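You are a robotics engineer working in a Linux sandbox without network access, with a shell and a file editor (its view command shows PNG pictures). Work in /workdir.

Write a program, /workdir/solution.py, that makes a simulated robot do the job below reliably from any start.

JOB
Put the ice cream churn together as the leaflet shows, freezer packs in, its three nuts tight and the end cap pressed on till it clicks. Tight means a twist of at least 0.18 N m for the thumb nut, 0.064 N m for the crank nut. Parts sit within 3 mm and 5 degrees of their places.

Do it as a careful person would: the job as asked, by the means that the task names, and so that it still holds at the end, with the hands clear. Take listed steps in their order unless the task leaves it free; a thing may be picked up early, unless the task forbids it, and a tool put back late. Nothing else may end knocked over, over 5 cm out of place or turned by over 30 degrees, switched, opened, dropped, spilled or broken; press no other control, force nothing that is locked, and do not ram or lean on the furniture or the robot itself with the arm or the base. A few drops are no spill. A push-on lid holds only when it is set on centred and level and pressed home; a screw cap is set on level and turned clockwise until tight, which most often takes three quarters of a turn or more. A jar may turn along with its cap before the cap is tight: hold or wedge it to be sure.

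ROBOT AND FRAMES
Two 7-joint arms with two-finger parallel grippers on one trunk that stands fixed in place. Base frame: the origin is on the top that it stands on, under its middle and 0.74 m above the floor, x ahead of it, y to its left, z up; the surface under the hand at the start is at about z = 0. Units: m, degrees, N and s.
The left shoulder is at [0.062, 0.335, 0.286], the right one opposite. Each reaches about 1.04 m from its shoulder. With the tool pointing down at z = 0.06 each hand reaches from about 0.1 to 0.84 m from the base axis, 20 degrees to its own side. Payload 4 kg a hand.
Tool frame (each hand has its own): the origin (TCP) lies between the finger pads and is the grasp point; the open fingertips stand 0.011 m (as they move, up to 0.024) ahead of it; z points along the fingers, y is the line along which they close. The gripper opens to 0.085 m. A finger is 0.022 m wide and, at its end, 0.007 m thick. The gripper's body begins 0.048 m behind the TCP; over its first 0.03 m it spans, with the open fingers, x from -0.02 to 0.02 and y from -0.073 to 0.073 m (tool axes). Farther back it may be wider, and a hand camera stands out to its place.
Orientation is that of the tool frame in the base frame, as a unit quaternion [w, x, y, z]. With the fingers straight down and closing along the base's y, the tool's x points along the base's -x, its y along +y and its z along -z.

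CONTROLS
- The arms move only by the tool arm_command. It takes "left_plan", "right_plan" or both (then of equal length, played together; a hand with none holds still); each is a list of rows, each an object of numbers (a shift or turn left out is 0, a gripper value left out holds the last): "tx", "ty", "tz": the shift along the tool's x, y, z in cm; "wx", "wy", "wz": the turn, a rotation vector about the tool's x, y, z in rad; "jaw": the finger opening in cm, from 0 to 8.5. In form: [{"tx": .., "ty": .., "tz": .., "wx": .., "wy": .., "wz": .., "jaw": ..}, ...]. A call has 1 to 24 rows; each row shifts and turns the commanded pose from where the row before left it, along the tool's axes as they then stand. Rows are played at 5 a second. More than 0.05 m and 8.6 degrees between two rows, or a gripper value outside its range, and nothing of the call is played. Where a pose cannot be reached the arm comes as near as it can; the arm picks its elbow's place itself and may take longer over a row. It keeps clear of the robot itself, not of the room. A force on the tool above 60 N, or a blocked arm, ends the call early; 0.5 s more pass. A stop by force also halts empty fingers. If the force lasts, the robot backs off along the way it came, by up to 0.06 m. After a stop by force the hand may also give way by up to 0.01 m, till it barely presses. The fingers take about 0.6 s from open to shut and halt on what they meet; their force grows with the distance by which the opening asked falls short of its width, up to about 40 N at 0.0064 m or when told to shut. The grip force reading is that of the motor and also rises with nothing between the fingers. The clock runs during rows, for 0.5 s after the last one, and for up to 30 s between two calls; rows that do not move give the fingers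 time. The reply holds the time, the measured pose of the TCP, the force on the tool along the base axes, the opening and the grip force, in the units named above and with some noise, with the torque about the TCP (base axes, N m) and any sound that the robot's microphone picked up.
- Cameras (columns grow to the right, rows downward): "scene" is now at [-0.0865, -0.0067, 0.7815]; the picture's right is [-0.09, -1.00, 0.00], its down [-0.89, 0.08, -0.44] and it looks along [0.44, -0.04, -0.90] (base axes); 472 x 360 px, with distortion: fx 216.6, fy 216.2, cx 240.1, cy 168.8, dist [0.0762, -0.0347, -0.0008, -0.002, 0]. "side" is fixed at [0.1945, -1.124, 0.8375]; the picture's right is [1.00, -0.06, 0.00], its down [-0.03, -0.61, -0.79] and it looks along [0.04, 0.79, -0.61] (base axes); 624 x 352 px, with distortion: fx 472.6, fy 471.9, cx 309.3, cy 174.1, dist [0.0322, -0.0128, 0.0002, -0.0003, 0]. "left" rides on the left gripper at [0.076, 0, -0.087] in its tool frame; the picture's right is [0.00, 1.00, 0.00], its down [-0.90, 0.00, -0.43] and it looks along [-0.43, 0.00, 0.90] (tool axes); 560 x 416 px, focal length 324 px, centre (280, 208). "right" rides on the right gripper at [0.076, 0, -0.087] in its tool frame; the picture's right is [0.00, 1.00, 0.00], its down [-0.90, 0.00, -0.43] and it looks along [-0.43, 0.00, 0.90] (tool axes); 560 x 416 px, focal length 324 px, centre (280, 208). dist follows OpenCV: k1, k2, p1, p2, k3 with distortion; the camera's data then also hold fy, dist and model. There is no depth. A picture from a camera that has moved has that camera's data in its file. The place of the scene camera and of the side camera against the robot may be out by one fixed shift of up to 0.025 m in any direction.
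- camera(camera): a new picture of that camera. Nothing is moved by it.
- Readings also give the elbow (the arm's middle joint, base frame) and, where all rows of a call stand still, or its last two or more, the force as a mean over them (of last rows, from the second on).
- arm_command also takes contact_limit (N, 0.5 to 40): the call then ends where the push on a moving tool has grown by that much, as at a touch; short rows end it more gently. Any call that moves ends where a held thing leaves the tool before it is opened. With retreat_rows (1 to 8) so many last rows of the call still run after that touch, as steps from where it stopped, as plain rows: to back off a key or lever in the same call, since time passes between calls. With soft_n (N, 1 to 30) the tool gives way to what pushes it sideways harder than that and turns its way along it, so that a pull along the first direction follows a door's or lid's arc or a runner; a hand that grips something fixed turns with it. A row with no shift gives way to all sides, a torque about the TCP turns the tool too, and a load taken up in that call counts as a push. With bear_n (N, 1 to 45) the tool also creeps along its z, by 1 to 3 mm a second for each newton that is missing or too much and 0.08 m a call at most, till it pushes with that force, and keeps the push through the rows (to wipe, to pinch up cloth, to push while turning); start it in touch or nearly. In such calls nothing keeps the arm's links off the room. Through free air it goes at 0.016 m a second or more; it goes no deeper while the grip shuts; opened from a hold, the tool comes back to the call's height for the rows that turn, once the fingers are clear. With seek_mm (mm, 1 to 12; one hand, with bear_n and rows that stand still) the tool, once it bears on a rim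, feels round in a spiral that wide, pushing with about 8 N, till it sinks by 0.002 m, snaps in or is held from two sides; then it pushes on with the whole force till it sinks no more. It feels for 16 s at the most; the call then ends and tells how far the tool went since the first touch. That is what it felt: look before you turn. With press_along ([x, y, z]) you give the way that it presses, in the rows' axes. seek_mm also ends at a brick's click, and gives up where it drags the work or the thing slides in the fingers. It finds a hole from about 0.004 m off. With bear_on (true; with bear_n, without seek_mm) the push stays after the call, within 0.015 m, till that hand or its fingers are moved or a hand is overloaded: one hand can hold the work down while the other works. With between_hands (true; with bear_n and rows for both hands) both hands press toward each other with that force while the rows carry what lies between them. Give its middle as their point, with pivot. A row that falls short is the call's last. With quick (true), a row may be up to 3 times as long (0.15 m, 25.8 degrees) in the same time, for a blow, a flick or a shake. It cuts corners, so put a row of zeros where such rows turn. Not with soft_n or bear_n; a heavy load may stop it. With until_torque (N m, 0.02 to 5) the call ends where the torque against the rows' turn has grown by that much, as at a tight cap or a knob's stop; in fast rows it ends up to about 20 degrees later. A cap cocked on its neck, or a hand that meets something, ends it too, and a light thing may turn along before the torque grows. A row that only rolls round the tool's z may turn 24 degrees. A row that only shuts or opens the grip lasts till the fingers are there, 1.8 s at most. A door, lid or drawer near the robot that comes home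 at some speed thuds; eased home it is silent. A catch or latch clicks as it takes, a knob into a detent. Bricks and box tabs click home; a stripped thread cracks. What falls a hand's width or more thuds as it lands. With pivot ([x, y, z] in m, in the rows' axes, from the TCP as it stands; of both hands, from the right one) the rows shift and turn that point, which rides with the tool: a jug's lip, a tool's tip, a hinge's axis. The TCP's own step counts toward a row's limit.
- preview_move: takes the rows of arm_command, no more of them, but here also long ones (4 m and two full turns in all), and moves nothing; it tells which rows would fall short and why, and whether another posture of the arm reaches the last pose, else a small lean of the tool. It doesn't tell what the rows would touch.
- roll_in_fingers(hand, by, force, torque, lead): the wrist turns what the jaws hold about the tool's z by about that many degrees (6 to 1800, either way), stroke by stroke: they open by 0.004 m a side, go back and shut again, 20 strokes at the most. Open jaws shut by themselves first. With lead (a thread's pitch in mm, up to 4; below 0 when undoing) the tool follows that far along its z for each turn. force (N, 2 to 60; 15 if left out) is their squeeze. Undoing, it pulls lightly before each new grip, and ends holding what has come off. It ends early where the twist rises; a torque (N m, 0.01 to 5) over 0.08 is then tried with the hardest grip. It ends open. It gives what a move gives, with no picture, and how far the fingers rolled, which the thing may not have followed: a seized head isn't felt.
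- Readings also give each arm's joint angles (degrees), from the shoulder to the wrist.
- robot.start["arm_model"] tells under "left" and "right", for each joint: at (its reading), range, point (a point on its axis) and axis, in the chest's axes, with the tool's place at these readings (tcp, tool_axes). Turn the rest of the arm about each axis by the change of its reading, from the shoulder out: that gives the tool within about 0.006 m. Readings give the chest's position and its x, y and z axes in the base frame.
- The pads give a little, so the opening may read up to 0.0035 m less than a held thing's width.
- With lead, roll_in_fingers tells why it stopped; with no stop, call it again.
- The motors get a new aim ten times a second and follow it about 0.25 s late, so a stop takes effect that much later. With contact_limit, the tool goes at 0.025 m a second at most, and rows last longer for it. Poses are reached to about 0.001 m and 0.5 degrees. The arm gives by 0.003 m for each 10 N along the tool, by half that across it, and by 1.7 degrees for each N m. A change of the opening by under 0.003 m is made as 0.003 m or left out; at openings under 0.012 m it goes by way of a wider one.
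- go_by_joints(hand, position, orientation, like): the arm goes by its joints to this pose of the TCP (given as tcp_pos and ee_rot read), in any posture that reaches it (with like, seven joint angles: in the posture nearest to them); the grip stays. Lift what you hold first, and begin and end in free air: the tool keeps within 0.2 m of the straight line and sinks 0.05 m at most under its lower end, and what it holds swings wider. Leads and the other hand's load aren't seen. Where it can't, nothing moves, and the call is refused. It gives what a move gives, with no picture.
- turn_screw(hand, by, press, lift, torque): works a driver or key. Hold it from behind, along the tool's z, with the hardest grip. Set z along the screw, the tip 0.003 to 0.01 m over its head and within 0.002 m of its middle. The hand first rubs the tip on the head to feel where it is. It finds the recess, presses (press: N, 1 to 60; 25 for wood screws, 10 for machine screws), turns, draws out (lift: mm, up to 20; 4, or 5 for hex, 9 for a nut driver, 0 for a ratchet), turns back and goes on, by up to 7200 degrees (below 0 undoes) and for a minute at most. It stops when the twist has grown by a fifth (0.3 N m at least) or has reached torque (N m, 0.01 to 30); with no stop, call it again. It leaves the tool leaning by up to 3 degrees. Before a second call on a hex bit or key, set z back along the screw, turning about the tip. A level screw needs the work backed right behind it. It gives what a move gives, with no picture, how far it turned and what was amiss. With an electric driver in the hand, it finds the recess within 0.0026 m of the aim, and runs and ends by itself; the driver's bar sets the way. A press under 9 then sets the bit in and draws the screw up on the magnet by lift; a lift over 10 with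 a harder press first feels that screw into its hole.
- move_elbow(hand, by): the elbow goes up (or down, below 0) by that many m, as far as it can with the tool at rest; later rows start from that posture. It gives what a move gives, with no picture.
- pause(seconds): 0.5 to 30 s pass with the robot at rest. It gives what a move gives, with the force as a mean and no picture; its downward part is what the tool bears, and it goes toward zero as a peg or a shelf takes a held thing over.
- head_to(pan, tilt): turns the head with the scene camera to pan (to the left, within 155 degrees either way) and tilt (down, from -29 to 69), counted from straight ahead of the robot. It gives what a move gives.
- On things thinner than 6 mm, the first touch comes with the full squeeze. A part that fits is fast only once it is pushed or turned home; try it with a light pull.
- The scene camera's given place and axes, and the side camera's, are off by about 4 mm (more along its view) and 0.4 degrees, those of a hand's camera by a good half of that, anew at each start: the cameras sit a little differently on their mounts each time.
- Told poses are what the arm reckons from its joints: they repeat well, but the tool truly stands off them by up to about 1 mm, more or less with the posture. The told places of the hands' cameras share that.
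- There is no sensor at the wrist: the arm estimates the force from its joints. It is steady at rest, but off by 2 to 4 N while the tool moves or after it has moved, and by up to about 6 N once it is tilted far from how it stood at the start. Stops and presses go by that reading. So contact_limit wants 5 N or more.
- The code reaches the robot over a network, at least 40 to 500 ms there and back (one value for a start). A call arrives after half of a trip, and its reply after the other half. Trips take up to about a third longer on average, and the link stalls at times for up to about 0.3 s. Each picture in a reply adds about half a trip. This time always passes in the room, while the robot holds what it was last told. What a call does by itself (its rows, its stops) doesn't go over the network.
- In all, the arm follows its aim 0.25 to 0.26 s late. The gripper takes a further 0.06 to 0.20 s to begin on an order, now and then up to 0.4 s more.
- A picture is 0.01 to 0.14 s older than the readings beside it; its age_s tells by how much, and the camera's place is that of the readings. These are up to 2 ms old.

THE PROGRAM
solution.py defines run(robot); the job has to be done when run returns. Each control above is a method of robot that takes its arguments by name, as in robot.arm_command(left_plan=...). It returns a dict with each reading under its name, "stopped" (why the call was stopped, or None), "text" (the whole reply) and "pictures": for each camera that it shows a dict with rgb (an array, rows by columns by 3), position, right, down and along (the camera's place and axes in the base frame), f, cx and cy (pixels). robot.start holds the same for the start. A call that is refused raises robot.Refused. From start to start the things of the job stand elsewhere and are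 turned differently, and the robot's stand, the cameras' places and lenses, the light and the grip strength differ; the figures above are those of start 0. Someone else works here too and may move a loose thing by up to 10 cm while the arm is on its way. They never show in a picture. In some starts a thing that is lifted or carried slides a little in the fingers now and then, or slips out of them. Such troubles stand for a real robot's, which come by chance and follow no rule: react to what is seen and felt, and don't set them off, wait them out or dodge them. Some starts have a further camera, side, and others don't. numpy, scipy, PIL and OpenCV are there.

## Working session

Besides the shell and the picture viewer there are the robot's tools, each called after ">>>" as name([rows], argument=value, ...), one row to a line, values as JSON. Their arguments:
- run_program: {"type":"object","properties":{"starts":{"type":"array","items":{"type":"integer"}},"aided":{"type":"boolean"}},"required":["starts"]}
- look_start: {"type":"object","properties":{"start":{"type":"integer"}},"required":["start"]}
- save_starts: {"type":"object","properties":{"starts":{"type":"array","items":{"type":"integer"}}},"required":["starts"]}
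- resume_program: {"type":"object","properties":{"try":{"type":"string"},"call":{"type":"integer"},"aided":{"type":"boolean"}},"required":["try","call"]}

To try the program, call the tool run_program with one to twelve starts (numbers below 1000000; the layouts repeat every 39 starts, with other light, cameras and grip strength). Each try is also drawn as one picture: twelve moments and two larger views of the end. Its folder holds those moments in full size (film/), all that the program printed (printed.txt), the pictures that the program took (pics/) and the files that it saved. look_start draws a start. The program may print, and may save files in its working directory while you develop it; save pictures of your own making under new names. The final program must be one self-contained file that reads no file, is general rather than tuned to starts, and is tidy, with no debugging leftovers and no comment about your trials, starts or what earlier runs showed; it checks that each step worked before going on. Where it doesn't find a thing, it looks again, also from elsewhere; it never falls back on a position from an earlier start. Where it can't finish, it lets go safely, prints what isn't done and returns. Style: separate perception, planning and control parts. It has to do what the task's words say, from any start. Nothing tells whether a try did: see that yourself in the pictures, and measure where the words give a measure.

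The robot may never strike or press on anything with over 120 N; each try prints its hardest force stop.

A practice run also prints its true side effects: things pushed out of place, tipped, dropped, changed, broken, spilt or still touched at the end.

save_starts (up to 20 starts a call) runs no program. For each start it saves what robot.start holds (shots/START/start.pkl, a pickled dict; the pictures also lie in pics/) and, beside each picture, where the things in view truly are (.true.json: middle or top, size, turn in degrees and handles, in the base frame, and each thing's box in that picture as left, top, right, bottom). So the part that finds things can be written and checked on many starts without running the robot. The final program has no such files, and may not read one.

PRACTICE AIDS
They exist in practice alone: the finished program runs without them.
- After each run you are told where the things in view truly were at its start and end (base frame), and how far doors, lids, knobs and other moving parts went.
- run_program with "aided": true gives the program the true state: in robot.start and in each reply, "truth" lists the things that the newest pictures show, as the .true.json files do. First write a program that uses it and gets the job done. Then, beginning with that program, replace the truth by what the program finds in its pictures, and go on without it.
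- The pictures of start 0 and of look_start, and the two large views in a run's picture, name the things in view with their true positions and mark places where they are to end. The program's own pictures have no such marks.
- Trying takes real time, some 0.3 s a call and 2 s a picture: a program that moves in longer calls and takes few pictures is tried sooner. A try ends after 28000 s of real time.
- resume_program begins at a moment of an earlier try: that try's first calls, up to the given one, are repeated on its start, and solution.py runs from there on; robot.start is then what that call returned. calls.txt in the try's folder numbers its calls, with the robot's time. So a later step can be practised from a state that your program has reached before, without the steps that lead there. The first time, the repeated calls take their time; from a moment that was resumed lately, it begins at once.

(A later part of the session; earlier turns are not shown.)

```bash
cd /workdir; cat src/25_parts.py src/30_fit.py src/35_mount.py
```

```text
# ======================================================================================
# The parts of the churn, each drawn upright on its origin, and the things around them
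# ======================================================================================

FLOOR = 12.0
SLEEVES = [turn("z", angle) @ shift(62.5) for angle in (45, 135, 225, 315)]
STUDS = [shift(104), shift(-104)]
CRANK_PIN = shift(70)
BOARD = 8.0
STAND = shift(122, -90)


def draw_tub():
    shape = Shape().lathe([(0, 0), (85.4, 0), (93, 126), (83.8, 126), (80.4, FLOOR), (0, FLOOR)],
                          sides=64)
    shape.lathe([(48.7, FLOOR), (48.7, 20.5), (44.6, 20.5), (44.6, FLOOR)], sides=48, smooth=(0, 3))
    for sleeve in SLEEVES:
        shape.tube((13.3, 30.6), (11.4, 28.4), FLOOR, 35, sleeve)
    for stud, angle in zip(STUDS, (0, 180)):
        shape.lathe([(9.1, 126), (9.1, 150), (0, 150)], stud)
        shape.lathe([(3, 150), (3, 167), (2, 168), (0, 168)], stud, sides=16, smooth=(1,))
        shape.prism([(89, 100), (115.2, 120), (115.2, 126), (89, 126)], -12.9, 12.9,
                    turn("z", angle) @ turn("x", 90))
    return shape.finish(1.5)


def draw_can():
    shape = Shape().lathe([(0, 0), (43, 0), (44, 1), (44, 118), (41.7, 118), (41.7, 4), (0, 4)],
                          sides=48, smooth=(1, 5))
    return shape.lathe([(8, 4), (8, 17), (4.5, 17), (4.5, 4)], smooth=(0,)).finish(1.2)


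def draw_shaft():
    shape = Shape().lathe([(0, 0), (3, 0), (4, 1.5), (4, 14.5)], sides=16, smooth=(2, 3))
    shape.lathe([(0, 14.5), (10, 14.5), (10, 17.5), (0, 17.5)])
    shape.box((4, 4), 17.5, 166).box((3.2, 3.2), 169.3, 169.4)
    return shape.lathe([(3, 169.4), (3, 179), (1.9, 180), (0, 180)], sides=16,
                       smooth=(0, 1)).finish(0.8)


def draw_paddle():
    shape = Shape().tube((9, 9), (5.3, 5.3), 0, 28)
    for angle in (0, 90, 180, 270):
        shape.box((14.5, 1.6), 1.5, 19.4, turn("z", angle) @ shift(23.5))
    return shape.finish(0.8)


def draw_lid():
    return Shape().lathe([(6.3, 6), (36.1, 6), (36.1, 0), (38.9, 0), (40.7, 1.8), (40.7, 6),
                          (46, 6), (46, 9), (14, 9), (14, 22), (6.9, 22), (6.3, 21), (6.3, 6)],
                         sides=48, smooth=(12,)).finish(1)


def draw_pack():
    shape = Shape().box((26.5, 9.9), 0.5, 95.3)
    shape.edges = []
    corners = np.array(list(itertools.product((-25.3, 25.3), (-8.7, 8.7), (1.7, 94.1)))) * MM
    shape.walls += [(a, b, 1.7 * MM, 1.7 * MM) for a, b in itertools.combinations(corners, 2)
                    if np.count_nonzero(a - b) == 1]
    return shape.lathe([(8.45, 95.8), (8.45, 109), (7.5, 110), (0, 110)], smooth=(1,)).finish(1)


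def draw_bridge():
    end = [(104 + 13 * np.cos(t), 13 * np.sin(t)) for t in np.linspace(0.1, 2.26, 10)]
    ring = [(19 * np.cos(t), 19 * np.sin(t)) for t in np.linspace(0.74, 1.47, 5)]
    half = end + ring + [(-x, y) for x, y in (end + ring)[::-1]]
    shape = Shape().prism(half + [(x, -y) for x, y in half[::-1]], 0, 8, smooth=True)
    for hole, radius in zip([np.eye(4), *STUDS], (9.3, 5, 5)):
        shape.lathe([(radius, 8)], hole)
    return shape.finish(1)


def draw_collar(hole, neck, shoulder, radius, height):
    return Shape().lathe([(hole, 0), (neck, 0), (neck, shoulder), (radius, shoulder),
                          (radius, height), (hole, height), (hole, 0)], smooth=(6,)).finish(0.7)


def draw_crank():
    shape = Shape().tube((11.3, 11.3), (4.55, 4.55), 0, 16).box((33.5, 8), 0, 8, shift(44.8))
    return shape.lathe([(4, 8), (4, 56), (3.6, 56), (3.6, 63), (2.55, 64), (0, 64)], CRANK_PIN,
                       sides=16, smooth=(2, 3)).finish(0.8)


def draw_grip():
    return Shape().lathe([(5.1, 0), (9.9, 0), (11.7, 15), (11.7, 30), (9.9, 45), (5.6, 45),
                          (5.1, 44), (5.1, 0)], smooth=(2, 3, 7)).finish(0.7)


def draw_dome(hole, radius, shoulder, top, height):
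    return Shape().lathe([(hole, 0), (radius, 0), (radius, shoulder), (top, height),
                          (0, height)]).finish(0.6)


def draw_pack_board():
    shape = Shape().box((150, 135), 0, BOARD)
    for x in (-120, -60, 0, 60):
        shape.tube((15, 32), (12.4, 29), BOARD, 33, shift(x, -90))
    return shape.lathe([(12, BOARD), (12, 25.5), (5, 25.5)], STAND).finish(2)


def draw_bridge_board():
    shape = Shape().box((150, 140), 0, BOARD)
    for x in (-55, 55):
        shape.box((4, 24), BOARD, 18, shift(x, 110))
    return shape.finish(2)


def draw_leaflet():
    return Shape().prism([(0, 0), (286, 0), (143, 259)], -210.5, 210.5, turn("x", 90)).finish(3)


def draw_lugs():
    shape = Shape()
    for stud in STUDS:
        shape.box((11, 12.9), 120, 126, stud).lathe([(9.1, 126), (9.1, 150)], stud)
    return shape.finish(3)


@dataclass(frozen=True)
class Hold:
    """A place to grip a part (mm): the fingers close along one of the azimuths about its z.

    They reach depth below the point, and may lean by up to slant when the part is fitted;
    a hold without a slant only serves to stand the part up.
    """

    point: tuple
    width: float
    depth: float
    slant: float = None
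    azimuths: tuple = tuple(range(0, 360, 15))


@dataclass(eq=False)
class Kind:
    """A sort of thing: how it looks, how it may lie and where it is gripped.

    turns is the order of its symmetry about z (0 if round), patch the piece of it that has the
    colour, and perches the heights, besides table and board, at which it may be laid out.
    """

    name: str
    shape: Shape
    colour: str
    turns: int = 0
    count: int = 1
    rests: tuple = ()
    holds: tuple = ()
    patch: Shape = None
    perches: tuple = ()
    loose: bool = True

    def __post_init__(self):
        self.patch = self.patch or self.shape
        self.rests = (np.eye(4), *self.rests)


ON_SIDE, ON_END, OVER = turn("x", 90), turn("y", 90), turn("x", 180)
TUMBLED = (turn("x", 25), turn("x", 52), ON_SIDE, OVER)
SQUARE, ACROSS, ALONG = (0, 90, 180, 270), (90, 270), (0, 180)

TUB = Kind("tub", draw_tub(), "red", 2, patch=draw_lugs())
CAN = Kind("can", draw_can(), "grey", patch=Shape().lathe([(44, 117), (44, 118)]).finish(3),
           holds=tuple(Hold(tuple(108 * UP + 42.85 * heading_vector(angle)), 4, 10, 20,
                            (angle, angle + 180)) for angle in range(0, 360, 30)))
SHAFT = Kind("shaft", draw_shaft(), "pale", 4, rests=(turn("x", 92),), perches=(11,),
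             holds=(Hold((0, 0, 155), 8, 12, 60, SQUARE),))
PADDLE = Kind("paddle", draw_paddle(), "pale", 4, 3, (OVER,),
              (Hold((0, 0, 24), 18, 3.5, 20, SQUARE),))
LID = Kind("lid", draw_lid(), "red", rests=(turn("x", 160),),
           holds=(Hold((0, 0, 16), 28, 5.5, 20),))
PACK = Kind("freezer pack", draw_pack(), "blue", 2, 4,
            (ON_SIDE, ON_END, turn("x", 45), turn("y", 45)),
            (Hold((0, 0, 103), 16.9, 6, 20), Hold((0, 0, 70), 20.8, 14, None, ACROSS),
             *(Hold((0, 0, z), 54, 14, None, ALONG) for z in (80, 55, 25))),
            Shape().box((27, 10.4), 0, 95.8).finish(3))
BRIDGE = Kind("bridge", draw_bridge(), "red", 2, perches=(18,),
              holds=(Hold((0, 0, 4), 38, 7, 38, ACROSS),))
THUMB_NUT = Kind("thumb nut", draw_collar(3.7, 8.1, 4, 12.8, 14), "yellow", 0, 2, TUMBLED,
                 (Hold((0, 0, 9), 26, 6, 0),))
BUSHING = Kind("bushing", draw_collar(6, 9, 8.2, 14, 18), "pale", 0, 1, TUMBLED,
               (Hold((0, 0, 13.5), 28, 4, 30),))
CRANK = Kind("crank", draw_crank(), "pale", 1,
             rests=tuple(turn("x", angle) for angle in (20, -20, 92, -92)),
             holds=(Hold((0, 0, 9), 22.4, 6.5, 30, ACROSS), Hold((70, 0, 36), 7.8, 12)))
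GRIP = Kind("crank grip", draw_grip(), "brown", rests=(ON_SIDE,),
            holds=(Hold((0, 0, 27), 23.4, 11, 60),))
CRANK_NUT = Kind("crank nut", draw_dome(3, 12.6, 13.2, 10.75, 17.3), "green", 0, 1, TUMBLED,
                 (Hold((0, 0, 8), 25.6, 5, 0),))
CAP = Kind("end cap", draw_dome(3, 8.95, 11.1, 6.05, 14.4), "black", 0, 1, TUMBLED,
           (Hold((0, 0, 7), 18.2, 4.5, 0),))
PACK_BOARD = Kind("pack board", draw_pack_board(), "plywood", 1, loose=False)
BRIDGE_BOARD = Kind("bridge board", draw_bridge_board(), "plywood", 1, loose=False)
LEAFLET = Kind("leaflet", draw_leaflet(), "print", 2, loose=False)
BOARDS = (PACK_BOARD, BRIDGE_BOARD)
SEARCH_ORDER = (TUB, LEAFLET, PACK_BOARD, BRIDGE_BOARD, CAN, PACK, LID, BRIDGE, SHAFT, THUMB_NUT,
                CRANK_NUT, PADDLE, CRANK, BUSHING, GRIP, CAP)


# ======================================================================================
# Perception: fitting shapes to the edges in pictures
# ======================================================================================

class View:
    """A picture with the pose of its camera (x right, y down, z along the view)."""

    def __init__(self, rgb, camera, focal, centre, tool=None, opening=0.0):
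        self.rgb, self.camera, self.focal, self.centre = rgb, camera, focal, np.array(centre)
        self.tool, self.opening = tool, opening
        self.tint, self.robot = None, []

    @property
    def eye(self):
        return self.camera[:3, 3]

    def local(self, points):
        return (points - self.eye) @ self.camera[:3, :3]

    def project(self, points):
        """Pixels of points; the middle of the first pixel is at (0, 0)."""
        local = self.local(points)
        return local[..., :2] / np.maximum(local[..., 2:], 0.01) * self.focal + self.centre

    def ray(self, pixel):
        return unit(self.camera[:3, :3] @ np.r_[(pixel - self.centre) / self.focal, 1])

    def at_height(self, pixel, height):
        ray = self.ray(pixel)
        return self.eye + ray * (height - self.eye[2]) / min(ray[2], -0.05)

    def frames(self, pixels, margin=0):
        size = np.array(self.rgb.shape[1::-1])
        return ((pixels >= margin) & (pixels <= size - 1 - margin)).all(-1)

    def hidden(self, points, bodies, slack=1.5 * MM):
        """Which points lie behind one of the bodies, given as (shape, pose)."""
        covered = np.zeros(len(points), bool)
        for shape, pose in bodies:
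            eye = apply(inverse(pose), self.eye)
            rays = apply(inverse(pose), points) - eye
            reach = np.linalg.norm(rays, axis=1)
            along = np.clip(rays @ (shape.middle - eye) / reach ** 2, 0, 1)
            miss = np.linalg.norm(eye + along[:, None] * rays - shape.middle, axis=1)
            near = np.flatnonzero((miss < shape.radius) & ~covered)
            if not len(near):
                continue
            a, b, c = (shape.triangles - eye).transpose(1, 0, 2)
            planes = np.stack([np.cross(b, c), np.cross(c, a), np.cross(a, b)])
            volume = (planes[0] * a).sum(1)
            front = volume < -1e-13
            planes = (planes[:, front] / volume[front, None]).astype(np.float32)
            u, v, w = planes @ rays[near].T.astype(np.float32)
            beyond = (reach[near] / (reach[near] - slack)).astype(np.float32)
            covered[near] = ((np.minimum(np.minimum(u, v), w) >= 0) & (u + v + w > beyond)).any(0)
        return covered


class Contours:
    """The lines of a shape that show in a view, and the edge strength found across them."""

    STEP = 0.5
    PLAIN = 0.12

    def __init__(self, shape, pose, view, blockers, reach, most=500):
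        points, tangents = shape.contours(apply(inverse(pose), view.eye))
        points, tangents = apply(pose, points), tangents @ pose[:3, :3].T
        pixels = view.project(points)
        length = np.linalg.norm(view.project(points + shape.spacing * tangents) - pixels, axis=1)
        share = np.minimum(length / 2.5, 1) * view.frames(pixels, 3)
        share *= min(1, 2 * most / max(share.sum(), 1))
        keep = np.flatnonzero(np.diff(np.floor(np.cumsum(share)), prepend=0) > 0)
        keep = keep[~view.hidden(points[keep], [(shape, pose), *blockers])]
        points, tangents, self.pixels = points[keep], tangents[keep], pixels[keep]
        along = unit(view.project(points + 1e-4 * tangents) - self.pixels)
        self.normals = along[:, ::-1] * [-1, 1]
        self.points, self.view = points, view
        local = view.local(points)
        slope = np.c_[self.normals, -(self.normals * local[:, :2]).sum(1) / local[:, 2]]
        slope = (slope * view.focal / local[:, 2:]) @ view.camera[:3, :3].T
        lever = points - apply(pose, shape.middle)
        self.jacobian = np.c_[slope, np.cross(lever, slope)]
        self.strength = self._strength(view.rgb, along, reach)

    def _strength(self, rgb, along, reach):
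        """Contrast of edges parallel to each line, at half-pixel steps across it."""
        offsets = np.arange(-reach - 1, reach + 1.1, self.STEP)
        if not len(along):
            return np.zeros((0, len(offsets) - 4), np.float32)
        line = self.pixels[:, None] + offsets[:, None] * self.normals[:, None]
        grid = np.concatenate([line + k * along[:, None] for k in (-1.2, 0, 1.2)])
        colours = cv2.remap(rgb, grid.astype(np.float32), None, cv2.INTER_CUBIC,
                            borderMode=cv2.BORDER_REPLICATE).astype(np.float32)
        before, on, after = colours.reshape(3, len(along), -1, 3)
        mean = (before + on + after) / 3
        mix = np.float32([[0.33, 0.9, 0.5], [0.34, -0.9, 0.5], [0.33, 0, -1]])
        across = (((mean[:, 3:-1] - mean[:, 1:-3]) @ mix) ** 2).sum(-1)
        lengthwise = ((((after - before)[:, 2:-2] / 2.4) @ mix) ** 2).sum(-1)
        level = mean.mean((1, 2))[:, None] + 25
        return np.sqrt(np.maximum(across - 2 * lengthwise, 0)) / level * 4


def softened(strength):
    return strength / (strength + Contours.PLAIN)


def search_step(strength, jacobian, spread, random):
    """The pose step, within spread, that lays the lines on the most edges (cross-entropy search)."""
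    count, width = strength.shape
    rows = np.arange(count)[:, None] * width
    value = softened(strength)
    value -= 0.5 * value.mean(1, keepdims=True)
    scaled = (jacobian @ spread / Contours.STEP).astype(np.float32)
    mean, root = np.zeros(spread.shape[1]), np.eye(spread.shape[1])
    for _ in range(5):
        blur = np.sqrt(((scaled @ root) ** 2).sum(1).mean()) / 4
        table = cv2.GaussianBlur(value, (0, 1), max(blur, 0.5), borderType=cv2.BORDER_CONSTANT)
        table[:, [0, -1]] = 0
        steps = mean + random.standard_normal((200, len(mean))) @ root.T
        steps[0] = mean
        columns = np.clip(scaled @ steps.T.astype(np.float32) + width / 2, 0, width - 1)
        scores = table.ravel()[rows + columns.astype(int)].mean(0) - 0.002 * (steps ** 2).sum(1)
        best = steps[np.argsort(-scores)[:20]]
        mean = best[:8].mean(0)
        root = np.linalg.cholesky((best - mean).T @ (best - mean) / 20 + 0.1 * root @ root.T)
    return mean


def nearest_edges(strength, expected, tolerance):
    """Offset in pixels and weight of the best edge near the expected offset on each line."""
    count, width = strength.shape
    offsets = (np.arange(1, width - 1) - (width - 1) / 2) * Contours.STEP
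    left, middle, right = strength[:, :-2], strength[:, 1:-1], strength[:, 2:]
    peaks = (middle >= left) & (middle > right)
    weights = softened(middle) ** 2 * peaks
    weights = weights * np.exp(-0.5 * ((offsets - expected[:, None]) / tolerance) ** 2)
    best = np.arange(count), weights.argmax(1)
    curve = np.minimum(left[best] - 2 * middle[best] + right[best], -1e-6)
    fine = np.clip((left[best] - right[best]) / (2 * curve), -0.5, 0.5)
    return offsets[best[1]] + fine * Contours.STEP, weights[best]


def freedom(slide, lift, lean, spin, axis=UP):
    """How far a fit may move a pose: across and along an axis, and in degrees off and about it."""
    basis = swing(UP, axis)[:3, :3]
    spread = np.zeros((6, 6))
    spread[:3, :3] = basis * [slide, slide, lift]
    spread[3:, 3:] = basis * np.radians([lean, lean, spin])
    return spread


@dataclass
class Fit:
    pose: np.ndarray
    support: float
    count: int


def fit_shape(shape, pose, views, spread, blockers=(), search=True, rounds=2):
    """Move the pose, within about spread, till the shape's lines lie on edges in all views."""
    random = np.random.default_rng(1)
    start, total = pose, np.zeros(6)
    pivot = shift(*apply(pose, shape.middle))
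    support, count = 0.0, 0
    for stage in range(-search, rounds):
        nearest = max(min(np.linalg.norm(pivot[:3, 3] - view.eye) for view in views), 0.05)
        travel = np.abs(spread[:3]).max() + 0.6 * np.abs(spread[3:]).max() * shape.radius
        wide = int(np.clip(2.5 * travel * views[0].focal / nearest, 4, 24))
        lines = [Contours(shape, pose, view, [*blockers, *gripper_bodies(view)],
                          wide if stage < 0 else 4, 250 if stage < 0 else 500) for view in views]
        strength = np.concatenate([line.strength for line in lines])
        jacobian = np.concatenate([line.jacobian for line in lines])
        count = len(strength)
        if count < 12:
            return Fit(start, 0.0, count)
        if stage < 0:
            total = search_step(strength, jacobian, spread, random)
        else:
            scaled, step = jacobian @ spread, np.zeros(6)
            for tolerance in (1.3, 1.0, 0.7, 0.7):
                offsets, weights = nearest_edges(strength, scaled @ step, tolerance)
                weighted = scaled.T * weights * min(1, 60 / count)
                step = np.linalg.solve(weighted @ scaled + np.eye(6), weighted @ offsets - total)
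            total = total + step
            support = float(np.sqrt(weights).mean())
        pose = pivot @ nudge(spread @ total) @ inverse(pivot) @ start
    return Fit(pose, support, count)


def pad_lines(opening):
    """The edges of the two finger pads as a hand's own camera sees them, in the tool frame."""
    tip, half, rounding = fingertip(opening) / MM, 11.0, 4.5
    root = tip - 37.45
    corner = [(half - rounding * (1 - np.cos(t)), tip - rounding * (1 - np.sin(t)))
              for t in np.linspace(0, np.pi / 2, 4)]
    outline = [(-half, root), (half, root), *corner, *[(-x, z) for x, z in corner[::-1]]]
    shape = Shape().box((0.1, 0.1), 0, 0.1)
    shape.edges = []
    for side in (1, -1):
        face, rubber, back = side * (opening / 2 / MM + np.array([0, 1.5, 6.68]))
        lines = [((x0, face, z0), (x1, face, z1))
                 for (x0, z0), (x1, z1) in zip(outline, outline[1:] + outline[:1])]
        lines += [((half, y, root), (half, y, tip - rounding)) for y in (rubber, back)]
        lines += [((x, rubber, z), (x, back, z)) for x, z in ((half, root), (10.1, tip - 1.9))]
        shape.edges += list(np.array(lines) * MM)
    return shape.finish(0.7)


def camera_pose(picture):
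    axes = np.array([picture["right"], picture["down"], picture["along"]]).T
    return make_pose(Rotation.from_matrix(axes).as_matrix(), picture["position"])


class HandCamera:
    """A camera on a hand, whose true place on its mount is found from the open finger pads."""

    def __init__(self, picture, tool, opening):
        self.told = self.mount = inverse(tool) @ camera_pose(picture)
        self.tint = None
        view = self.view(picture, opening)
        view.camera, view.tool = self.told, None
        pads = pad_lines(opening)
        pads.middle, pads.radius = self.told[:3, 3], 0.03
        fit = fit_shape(pads, np.eye(4), [view], freedom(3 * MM, 4 * MM, 0.3, 0.3))
        self.mount = inverse(fit.pose) @ self.told

    def view(self, picture, opening):
        tool = camera_pose(picture) @ inverse(self.told)
        return View(np.ascontiguousarray(picture["rgb"]), tool @ self.mount, picture["f"],
                    (picture["cx"] - 0.5, picture["cy"] - 0.5), tool, opening)
```

```bash
cd /workdir; cat src/40_find.py src/45_scene.py src/50_kinematics.py
```

```text
# ======================================================================================
# Perception: finding things by colour, outline and edges
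# ======================================================================================

def ramp(values, start, end):
    return np.clip((values - start) / (end - start), 0, 1)


def neutral(a, b):
    return ramp(a + b, -0.14, -0.28) * ramp(a + b, -0.8, -0.65)


COLOURS = {
    "wood": lambda a, b, light, dip: ramp(np.hypot(a + 0.03, b), 0.2, 0.13),
    "print": lambda a, b, light, dip: ramp(np.hypot(a + 0.03, b), 0.13, 0.2),
    "plywood": lambda a, b, light, dip: ramp(a - b, -0.035, -0.07) * ramp(np.hypot(a, b), 0.2, 0.14),
    "grey": lambda a, b, light, dip: neutral(a, b),
    "pale": lambda a, b, light, dip: neutral(a, b) * ramp(light, -0.7, -0.3),
    "black": lambda a, b, light, dip: neutral(a - 0.08, b) * ramp(light, -0.2, -0.5)
    * ramp(dip, 0.15, 0.4),
    "brown": lambda a, b, light, dip: ramp(1.5 * a - 0.5 * b, 0.05, 0.11) * ramp(a - b, 0.3, 0.2)
    * ramp(dip, 0.0, 0.15),
    "red": lambda a, b, light, dip: ramp(a - b, 0.2, 0.4),
    "yellow": lambda a, b, light, dip: ramp(b - a, 0.22, 0.42) * ramp(a, -0.3, -0.2),
    "green": lambda a, b, light, dip: ramp(a, -0.25, -0.45) * ramp(b - 0.25 * a, -0.04, 0.06),
    "blue": lambda a, b, light, dip: ramp(a + b, -0.5, -0.75) * ramp(b - 0.25 * a, -0.16, -0.24),
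    "teal": lambda a, b, light, dip: ramp(a, -0.35, -0.5) * ramp(abs(b - 0.25 * a + 0.11), 0.11, 0.07),
}


def tones(rgb):
    """Red against green, green against blue and brightness, all as logarithms."""
    logs = np.log(cv2.GaussianBlur(rgb.astype(np.float32), (0, 0), 0.6) + 4)
    return cv2.transform(logs, np.float32([[1, -1, 0], [0, 1, -1], [1 / 3, 1 / 3, 1 / 3]]))


def table_tint(views):
    """The commonest warm tint in pictures of the table, which sets a camera's white balance."""
    tints = np.concatenate([tones(view.rgb)[::4, ::4, :2].reshape(-1, 2) for view in views])
    counts, a, b = np.histogram2d(*tints.T, bins=50, range=[(0.1, 0.45), (0.1, 0.45)])
    row, column = np.unravel_index(cv2.GaussianBlur(counts, (0, 0), 2).argmax(), counts.shape)
    return np.median(tints[np.linalg.norm(tints - [a[row], b[column]], axis=1) < 0.04], axis=0)


@lru_cache(maxsize=60)
def colour_map(view, colour):
    """How much each pixel of a view has a colour, from 0 to 1, measured against the table."""
    a, b, light = cv2.split(tones(view.rgb) - np.float32([*view.tint, 0]))
    wood = np.hypot(a + 0.04, b) < 0.1
    light -= np.median(light[wood] if wood.mean() > 0.02 else light)
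    width = int(0.035 * view.focal / max(view.eye[2] - 0.02, 0.1)) | 1
    dip = cv2.morphologyEx(light, cv2.MORPH_BLACKHAT, np.ones((width, width), np.uint8))
    return COLOURS[colour](a, b, light, dip).astype(np.float32)


def fill_hulls(size, outlines):
    mask = np.zeros(size, np.uint8)
    for outline in outlines:
        corners = (np.clip(outline, -2000, 2000) * 16).astype(np.int32)
        cv2.fillConvexPoly(mask, cv2.convexHull(corners), 1, shift=4)
    return mask


def silhouette(view, hulls, grow=0):
    """Mask of convex point sets in a view."""
    ahead = [hull for hull in hulls if view.local(hull)[:, 2].max() > 0.02]
    mask = fill_hulls(view.rgb.shape[:2], [view.project(hull) for hull in ahead])
    return cv2.dilate(mask, np.ones((2 * grow + 1, 2 * grow + 1), np.uint8))


def hulls_of(shape, pose):
    return [apply(pose, hull) for hull in shape.hulls]


class Grid:
    """Square cells in a level plane about a middle point; columns run along x and rows along y."""

    def __init__(self, middle, half, cell):
        counts = np.ceil(np.broadcast_to(half, 2) / cell).astype(int)
        self.cell, self.size = cell, tuple(2 * counts[::-1] + 1)
        self.corner = np.array(middle, float) - np.r_[counts * cell, 0]

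    def point(self, row, column):
        return self.corner + np.array([column, row, 0]) * self.cell

    def peak(self, values):
        return self.point(*np.unravel_index(values.argmax(), values.shape))

    def _mapping(self, view):
        rays = view.camera[:3, :3].T @ np.c_[np.eye(3)[:, :2] * self.cell, self.corner - view.eye]
        return np.r_[rays[:2] * view.focal + np.outer(view.centre, rays[2]), rays[2:]]

    def sample(self, view, image):
        """An image of a view, laid onto the plane."""
        return cv2.warpPerspective(image, self._mapping(view), self.size[::-1],
                                   flags=cv2.INTER_LINEAR | cv2.WARP_INVERSE_MAP)

    def show(self, view, values):
        """Values of the cells as they appear in a view."""
        return cv2.warpPerspective(values, self._mapping(view), view.rgb.shape[1::-1])

    def shadow(self, hulls, eye):
        """The cells that convex point sets cover as seen from the eye."""
        rays = [hull - eye for hull in hulls]
        cast = [eye + ray * (self.corner[2] - eye[2]) / np.minimum(ray[:, 2:], -0.02)
                for ray in rays]
        return fill_hulls(self.size, [(hull - self.corner)[:, :2] / self.cell for hull in cast])


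class Evidence:
    """Where a colour shows in some views, within the table and beside known bodies."""

    def __init__(self, colour, views, hulls, grid, table):
        self.views = list(views)
        self.open = {view: (grid.show(view, table) > silhouette(view, hulls + view.robot, 2))
                     .astype(np.float32) for view in views}
        self.colour = {view: colour_map(view, colour) * self.open[view] for view in views}

    def share(self, grid):
        """For each cell, the share of the views that show the colour there."""
        seen = sum(grid.sample(view, self.open[view]) for view in self.views)
        return sum(grid.sample(view, self.colour[view]) for view in self.views) / (seen + 0.3)

    def best_views(self, points, count):
        """The nearest views among those that show most of the points."""
        def merit(view):
            pixels = view.project(points)
            column, row = pixels[view.frames(pixels)].astype(int).T
            distance = np.linalg.norm(points.mean(0) - view.eye)
            return self.open[view][row, column].sum() / len(points) / distance
        merits = {view: merit(view) for view in self.views}
        ranked = sorted(self.views, key=merits.get, reverse=True)
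        return [view for view in ranked[:count] if merits[view] > 0.15 * merits[ranked[0]]]

    def match(self, patch, pose, views):
        """How well a patch is filled with the colour, less how much of it spills round the patch."""
        totals = np.zeros((2, 2))
        for view in views:
            inside = silhouette(view, hulls_of(patch, pose))
            near, far = (cv2.dilate(inside, np.ones((n, n), np.uint8)) for n in (3, 9))
            for total, mask in zip(totals, (inside > 0, far > near)):
                seen = max(self.open[view][mask].sum(), 0.5 * mask.sum())
                total += self.colour[view][mask].sum(), seen
        filled, spilt = totals[:, 0] / (totals[:, 1] + 15)
        return filled - spilt


@dataclass(eq=False)
class Thing:
    kind: Kind
    pose: np.ndarray
    score: float = 0.0

    @property
    def body(self):
        return self.kind.shape, self.pose

    @property
    def middle(self):
        return apply(self.pose, self.kind.shape.middle)


@lru_cache(maxsize=None)
def attitudes(kind):
    """The rotations in which a kind is looked for."""
    step = 15 if kind.shape.radius < 0.08 else 6
    found = []
    for rest in kind.rests:
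        period = 360 if abs(rest[2, 2]) < 0.999 else 360 // kind.turns if kind.turns else 1
        found += [turn("z", yaw) @ rest for yaw in range(0, period, step if kind.turns else 20)]
    return found


def lowest(shape, pose):
    return apply(pose, shape.corners)[:, 2].min()


def set_on(shape, pose, level):
    return raised(pose, level - lowest(shape, pose))


def guess_poses(kind, evidence, spot, level):
    """Poses near a spot, best first, in which the kind's outline covers the most of its colour."""
    patch = kind.patch
    slack = 0.01 + 0.8 * np.linalg.norm((patch.high - patch.low)[:2]) / 2
    cell = np.clip(patch.radius / 25, 0.8 * MM, 4 * MM)
    views = evidence.best_views(spot + 0.5 * np.r_[np.eye(3), -np.eye(3)] * slack, 3)
    if not views:
        return []
    stamp = Grid(spot, 1.2 * patch.radius, cell)
    window = Grid(spot, 1.2 * patch.radius + slack, cell)
    fields = [window.sample(view, evidence.colour[view] - 0.4 * evidence.open[view])
              for view in views]
    guesses = []
    for attitude in attitudes(kind):
        pose = shift(*(spot - apply(attitude, patch.middle))) @ attitude
        pose = set_on(kind.shape, pose, level)
        hulls = hulls_of(patch, pose)
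        votes = sum(cv2.matchTemplate(values, stamp.shadow(hulls, view.eye).astype(np.float32),
                                      cv2.TM_CCORR) for view, values in zip(views, fields))
        offset = window.peak(votes) - stamp.corner
        guesses.append((votes.max(), shift(*offset) @ pose))
    return [pose for _, pose in sorted(guesses, key=lambda guess: -guess[0])]


class Scene:
    """What is known to be on the table."""

    MIDDLE, HALF = np.array([0.29, 0.0, 0.0]), np.array([0.39, 0.9])
    SURE, LIKELY = 0.5, 0.42

    def __init__(self):
        self.things, self.clutter, self.ghosts = [], [], []
        self.grid = Grid(self.MIDDLE, self.HALF, 3 * MM)
        self.table = np.ones(self.grid.size, np.uint8)

    def all_of(self, *kinds):
        return [thing for thing in self.things if thing.kind in kinds]

    def floor(self, points):
        """Height of the table or of a board under points."""
        heights = np.zeros(points.shape[:-1])
        for board in self.all_of(*BOARDS):
            local = apply(inverse(board.pose), points)[..., :2]
            heights[(abs(local) < board.kind.shape.high[:2]).all(-1)] = BOARD * MM
        return heights

    def is_level(self, point, radius):
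        """Whether no edge of a board runs within radius of a point."""
        ring = np.array([heading_vector(angle) for angle in range(0, 360, 30)])
        return np.ptp(self.floor(point + radius * ring)) == 0

    def on_table(self, point, radius):
        """Whether the table goes on for radius all round a point."""
        ring = point + radius * np.array([heading_vector(angle) for angle in range(0, 360, 45)])
        cells = ((ring - self.grid.corner)[:, 1::-1] / self.grid.cell).astype(int)
        inside = (cells >= 0).all() and (cells < self.grid.size).all()
        return inside and self.table[tuple(cells.T)].all()

    def evidence(self, colour, views, *without):
        hulls = [hull for thing in self.things if thing not in without
                 for hull in hulls_of(*thing.body)[thing.kind in BOARDS:]]
        return Evidence(colour, views, hulls + self.clutter, self.grid, self.table)

    def outline_table(self, views):
        """Find how far the table goes and where cloth lies on it."""
        wood = (self.evidence("wood", views).share(self.grid) > 0.6).astype(np.uint8)
        wood = cv2.morphologyEx(wood, cv2.MORPH_OPEN, np.ones((9, 9), np.uint8))
        hull = fill_hulls(self.grid.size, [np.argwhere(wood)[:, ::-1]])
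        self.table = cv2.erode(hull, np.ones((5, 5), np.uint8))
        cloth = (self.evidence("teal", views).share(self.grid) > 0.45).astype(np.uint8)
        cloth = cv2.dilate(cv2.erode(cloth, np.ones((9, 9), np.uint8)), np.ones((13, 13), np.uint8))
        for outline in cv2.findContours(cloth, cv2.RETR_EXTERNAL, cv2.CHAIN_APPROX_SIMPLE)[0]:
            foot = np.array([self.grid.point(row, column) for column, row in outline[:, 0]])
            self.clutter.append(np.r_[foot, 0.8 * foot + 0.2 * foot.mean(0) + 0.04 * UP])

    def spots(self, kind, evidence, near, reach):
        """Likely places of a kind: where its colour shows from all sides at its height."""
        patch, cell = kind.patch, self.grid.cell
        size = np.clip(np.sort(np.ptp(patch.hulls[0], axis=0))[1], 0.015, 0.2) / cell
        allowed = self.table
        if near is not None:
            centre = ((near - self.grid.corner)[:2] / cell).astype(int).tolist()
            allowed = allowed & cv2.circle(0 * allowed, centre, int(reach / cell), 1, -1)
        found = []
        for height in {round(apply(set_on(kind.shape, rest, 0.004), patch.middle)[2] / 0.015)
                       for rest in kind.rests}:
            grid = Grid(self.MIDDLE + 0.015 * height * UP, self.HALF, cell)
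            share = evidence.share(grid) ** 2
            blobs = cv2.GaussianBlur(share, (0, 0), size / 4)
            blobs = (blobs - 0.7 * kind.loose * cv2.blur(share, (int(3 * size),) * 2)) * allowed
            for _ in range(5):
                row, column = np.unravel_index(blobs.argmax(), blobs.shape)
                found.append((blobs[row, column], grid.point(row, column)))
                cv2.circle(blobs, (int(column), int(row)), int(size + patch.radius / cell / 2), 0, -1)
        found.sort(key=lambda spot: -spot[0])
        spots = []
        for value, point in found:
            if value > max(0.2 * found[0][0], 0.02) and all(
                    np.linalg.norm(point - other) > 0.02 for other in spots):
                spots.append(point)
        return spots[:6]

    def settle(self, shape, pose):
        """The pose in which a shape comes to rest if it only tips and sinks."""
        centre = apply(pose, shape.centre)
        points = apply(pose, np.r_[shape.corners, shape.surface]) - centre
        points = points[points[:, 2] < points[:, 2].min() + 0.022]
        points = points[::len(points) // 900 + 1]
        axes = np.array([heading_vector(angle) for angle in range(0, 360, 15)] + [np.zeros(3)])
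        tip, step = np.eye(3), np.radians(2)
        for _ in range(40):
            tips = Rotation.from_rotvec(axes * step).as_matrix() @ tip
            moved = points @ tips.transpose(0, 2, 1)
            heights = (self.floor(centre + moved) - moved[..., 2]).max(1)
            if heights.min() < heights[-1] - 1e-6:
                tip = tips[heights.argmin()]
            elif (step := step / 2) < 0.002:
                break
        pose = make_pose(tip, np.r_[centre[:2], heights.min()]) @ shift(*-centre) @ pose
        return levelled(pose) if tilt_of(pose) < 2 else pose

    def resting(self, kind, pose):
        """Distinct poses near a given one in which a thing can rest."""
        if not kind.loose or kind is TUB:
            return [set_on(kind.shape, levelled(pose), 0)]
        poses = [set_on(kind.shape, levelled(pose), perch * MM) for perch in kind.perches
                 if tilt_of(pose) < 20]
        level = self.is_level(apply(pose, kind.shape.middle), kind.shape.radius + 0.004)
        for x, y in [(0, 0)] + [(3, 3), (-3, 3), (3, -3), (-3, -3)] * (not level):
            rest = self.settle(kind.shape, shift(x * MM, y * MM) @ pose)
            rest = shift(-x * MM, -y * MM) @ rest
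            if all(abs(rest - other)[2] @ [10, 10, 0, 400] > 1 for other in poses):
                poses.append(rest)
        return poses

    def judge(self, kind, pose, evidence, views, spread):
        """Fit a thing to the views and give it a score for its colour and its edges."""
        blockers = [thing.body for thing in self.things
                    if thing.kind.loose and gap(thing.pose, pose) < 0.25]
        fit = fit_shape(kind.shape, pose, views, spread, blockers)
        mirrors = kind is SHAFT and tilt_of(pose) < 20
        match = 0.7 if mirrors else max(evidence.match(kind.patch, fit.pose, views), 0)
        return Thing(kind, fit.pose, np.sqrt(match * fit.support) - 0.02 * tilt_of(fit.pose) / 90)

    def refine(self, kind, pose, evidence, views):
        """The thing that fits the views best near a pose; resting poses are preferred."""
        slack = np.clip(kind.shape.radius / 15, 3 * MM, 8 * MM)
        lean = np.clip(0.3 / kind.shape.radius, 2, 10)
        spin = min(lean, 8) if kind.turns or tilt_of(pose) > 10 else 0.01
        free = self.judge(kind, pose, evidence, views, freedom(slack, slack, lean, spin))
        options = [free] * (kind.loose and kind is not TUB and len(views) > 1)
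        starts = [free.pose, pose] if tilt_of(pose) < 1 and tilt_of(free.pose) > 5 else [free.pose]
        for rest in [rest for start in starts for rest in self.resting(kind, start)]:
            loose = 0.01 if tilt_of(rest) < 1 else 1
            spread = freedom(slack, loose * 0.7 * MM, loose * 2, spin)
            options.append(self.judge(kind, rest, evidence, views, spread))
            options[-1].score += 0.03
        return max(options, key=lambda option: option.score)

    def guesses(self, kind, evidence, near, reach):
        """Rough poses for a kind, each with the views that show it best."""
        guesses, spots = [], self.spots(kind, evidence, near, reach)
        if kind is TUB:
            poses = [shift(*(a + b)[:2] / 2) @ turn("z", bearing(a - b))
                     for a, b in itertools.combinations(spots, 2)
                     if abs(np.linalg.norm(a - b) - gap(*STUDS) * MM) < 0.03]
            return [(pose, evidence.best_views(apply(pose, kind.shape.coarse), 3)) for pose in poses]
        for spot in spots:
            level = self.floor(spot) * kind.loose
            poses = guess_poses(kind, evidence, spot, level)
            if poses and not kind.loose:
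                poses = guess_poses(kind, evidence, apply(poses[0], kind.patch.middle), level)
            kept = []
            for pose in poses:
                alike = sum(np.allclose(pose[2, :3], other[2, :3]) for other in kept)
                if alike < 2 and not (kind is SHAFT and tilt_of(pose) < 20):
                    kept.append(pose)
            for pose in kept[:7]:
                if views := evidence.best_views(apply(pose, kind.patch.surface[::20]), 3):
                    match = evidence.match(kind.patch, pose, views) - 0.04 * tilt_of(pose) / 90
                    guesses.append((match, pose, views))
        guesses.sort(key=lambda guess: -guess[0])
        return [guess[1:] for guess in guesses[:6] if guess[0] > max(0.6 * guesses[0][0], 0.15)]

    def find(self, kind, views, near=None, reach=0.13):
        """The best sighting of a thing of a kind that is not among the known ones, or None."""
        evidence = self.evidence(kind.colour, views)
        guesses = self.guesses(kind, evidence, near, reach)
        for board in self.all_of(PACK_BOARD) * (kind is SHAFT):
            pose = raised(board.pose @ metres(STAND), kind.perches[0] * MM)
            guesses.append((pose, evidence.best_views(apply(pose, kind.shape.surface[::20]), 3)))
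        sightings = [self.refine(kind, pose, evidence, seen) for pose, seen in guesses if seen]
        for thing, ghost in itertools.product(sightings, self.ghosts):
            thing.score -= 0.1 * (ghost.kind is kind and gap(ghost.pose, thing.pose) < 0.015)
        return max(sightings, key=lambda thing: thing.score, default=None)

    def stock(self, views):
        """Add all that the views show and that is not known yet; doubtful things go last."""
        for least in (0.55, self.LIKELY):
            for kind in SEARCH_ORDER:
                for _ in range(kind.count - len(self.all_of(kind))):
                    thing = self.find(kind, views)
                    small = kind.shape.radius < 0.05
                    if not thing or thing.score < (least if small else self.LIKELY):
                        break
                    self.things.append(thing)
        for board, bridge in itertools.product(self.all_of(BRIDGE_BOARD), self.all_of(BRIDGE)):
            if apply(inverse(board.pose), bridge.middle)[1] < 0:
                board.pose = board.pose @ turn("z", 180)

    def update(self, thing, views, reach=0.13):
        """Look for a known thing at its pose, then round it; returns whether it was seen."""
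        self.things.remove(thing)
        evidence = self.evidence(thing.kind.colour, views)
        seen = self.refine(thing.kind, thing.pose, evidence, views)
        if seen.score < 0.62 or gap(seen.pose, thing.pose) > 4 * MM:
            other = self.find(thing.kind, views, thing.middle, reach)
            seen = other if other and other.score > seen.score else seen
        self.things.append(thing)
        expected = np.linalg.norm(seen.middle - thing.middle) < 4 * MM
        if seen.score < (self.LIKELY if expected else self.SURE):
            return False
        thing.pose, thing.score = seen.pose, seen.score
        return True


def fit_in_hand(kind, hold, pose, view, blockers):
    """Fit a gripped part, which can have slid and swung between the pads."""
    axes = view.tool[:3, :3]
    lever = apply(pose, kind.shape.middle) - apply(pose, np.array(hold.point) * MM)
    free_spin = kind.turns and (len(hold.azimuths) > 4 or kind is BRIDGE)
    spins = np.c_[axes[:, :2], pose[:3, 2]] * np.radians([0.5, 3, 2 if free_spin else 0.2])
    spread = np.block([[axes * [2 * MM, 0.3 * MM, 2 * MM], np.cross(spins.T, lever).T],
                       [np.zeros((3, 3)), spins]])
    near, far = (fit_shape(kind.shape, pose, [view], wider * spread, blockers) for wider in (1, 3))
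    return far if far.support > near.support + 0.06 else near


# ======================================================================================
# Planning: postures of the arms
# ======================================================================================

def pointing(heading, pitch=0.0):
    """Tool axes with the camera side toward heading; pitch swings the fingers to that side."""
    return turn("z", heading) @ turn("y", -pitch) @ turn("x", 180)


class Kinematics:
    """An arm whose seven joints turn about z, y, z, y, z, y and z of the link before them."""

    AXES = "zyzyzyz"
    MARGIN = np.array([6, 6, 6, 4, 6, 4, 10])

    def __init__(self, model, chest):
        points = np.r_[np.array(model["point"])[1::2], [model["tcp"]]] + chest
        self.shoulder = points[0]
        self.lengths = np.linalg.norm(np.diff(points, axis=0), axis=1)
        self.low, self.high = np.array(model["range"]).T + [self.MARGIN, -self.MARGIN]
        frame, self.signs = np.eye(4), []
        for name, axis, angle in zip(self.AXES, model["axis"], model["at"]):
            self.signs.append(np.sign(frame[:3, "xyz".index(name)] @ axis))
            frame = frame @ turn(name, self.signs[-1] * angle)
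        self.flange = inverse(frame) @ make_pose(np.array(model["tool_axes"]).T, 0)

    def forward(self, joints):
        """The elbow, the wrist and the tool's pose."""
        frame, points = shift(*self.shoulder), []
        for index, (name, angle) in enumerate(zip(self.AXES, joints * np.array(self.signs))):
            frame = frame @ turn(name, angle)
            if name == "y":
                frame = frame @ shift(z=self.lengths[index // 2])
                points.append(frame[:3, 3])
        return points[0], points[1], frame @ self.flange

    def solve(self, tool):
        """Joint angles for a pose of the tool with the elbow up, or None if it is out of reach."""
        upper, fore, hand = self.lengths
        reach = tool[:3, 3] - hand * tool[:3, 2] - self.shoulder
        distance = np.linalg.norm(reach)
        if not 0.25 < distance < upper + fore - 0.02 or np.hypot(*reach[:2]) < 0.07:
            return None
        bend = np.arccos((distance ** 2 - upper ** 2 - fore ** 2) / (2 * upper * fore))
        lean = np.arccos(reach[2] / distance) - np.arctan2(fore * np.sin(bend),
                                                           upper + fore * np.cos(bend))
        swivel, lean, bend = bearing(reach), np.degrees(lean), np.degrees(bend)
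        wrist = inverse(turn("z", swivel) @ turn("y", lean + bend)) @ tool @ self.flange.T
        twist = wrap(bearing(wrist[:2, 2]), 180)
        wrist = turn("z", -twist) @ wrist
        nod = bearing(wrist[[2, 0], 2])
        roll = bearing((turn("y", -nod) @ wrist)[:2, 0])
        joints = np.array([swivel, lean, 0, bend, twist, nod, roll]) * self.signs
        fits = (joints > self.low).all() and (joints < self.high).all()
        return joints if fits and abs(swivel) < 130 else None

    def strain(self, joints):
        """A cost that grows near the limits of the joints."""
        margin = np.minimum(joints - self.low, self.high - joints)
        return (np.maximum(1 - margin / [20, 20, 20, 12, 20, 20, 50], 0) ** 2).sum()

    def hulls(self, joints, opening):
        """Convex pieces of the whole arm: base, upper arm, forearm and those of the hand."""
        elbow, wrist, tool = self.forward(joints)
        chain = [self.shoulder * [1, 1, 0], self.shoulder, elbow, wrist]
        links = [rod(a, b + 0.04 * unit(b - a), LINK_RADIUS, 22) for a, b in zip(chain, chain[1:])]
        return links + [apply(tool, hull) for hull in hand_hulls(opening)]
```

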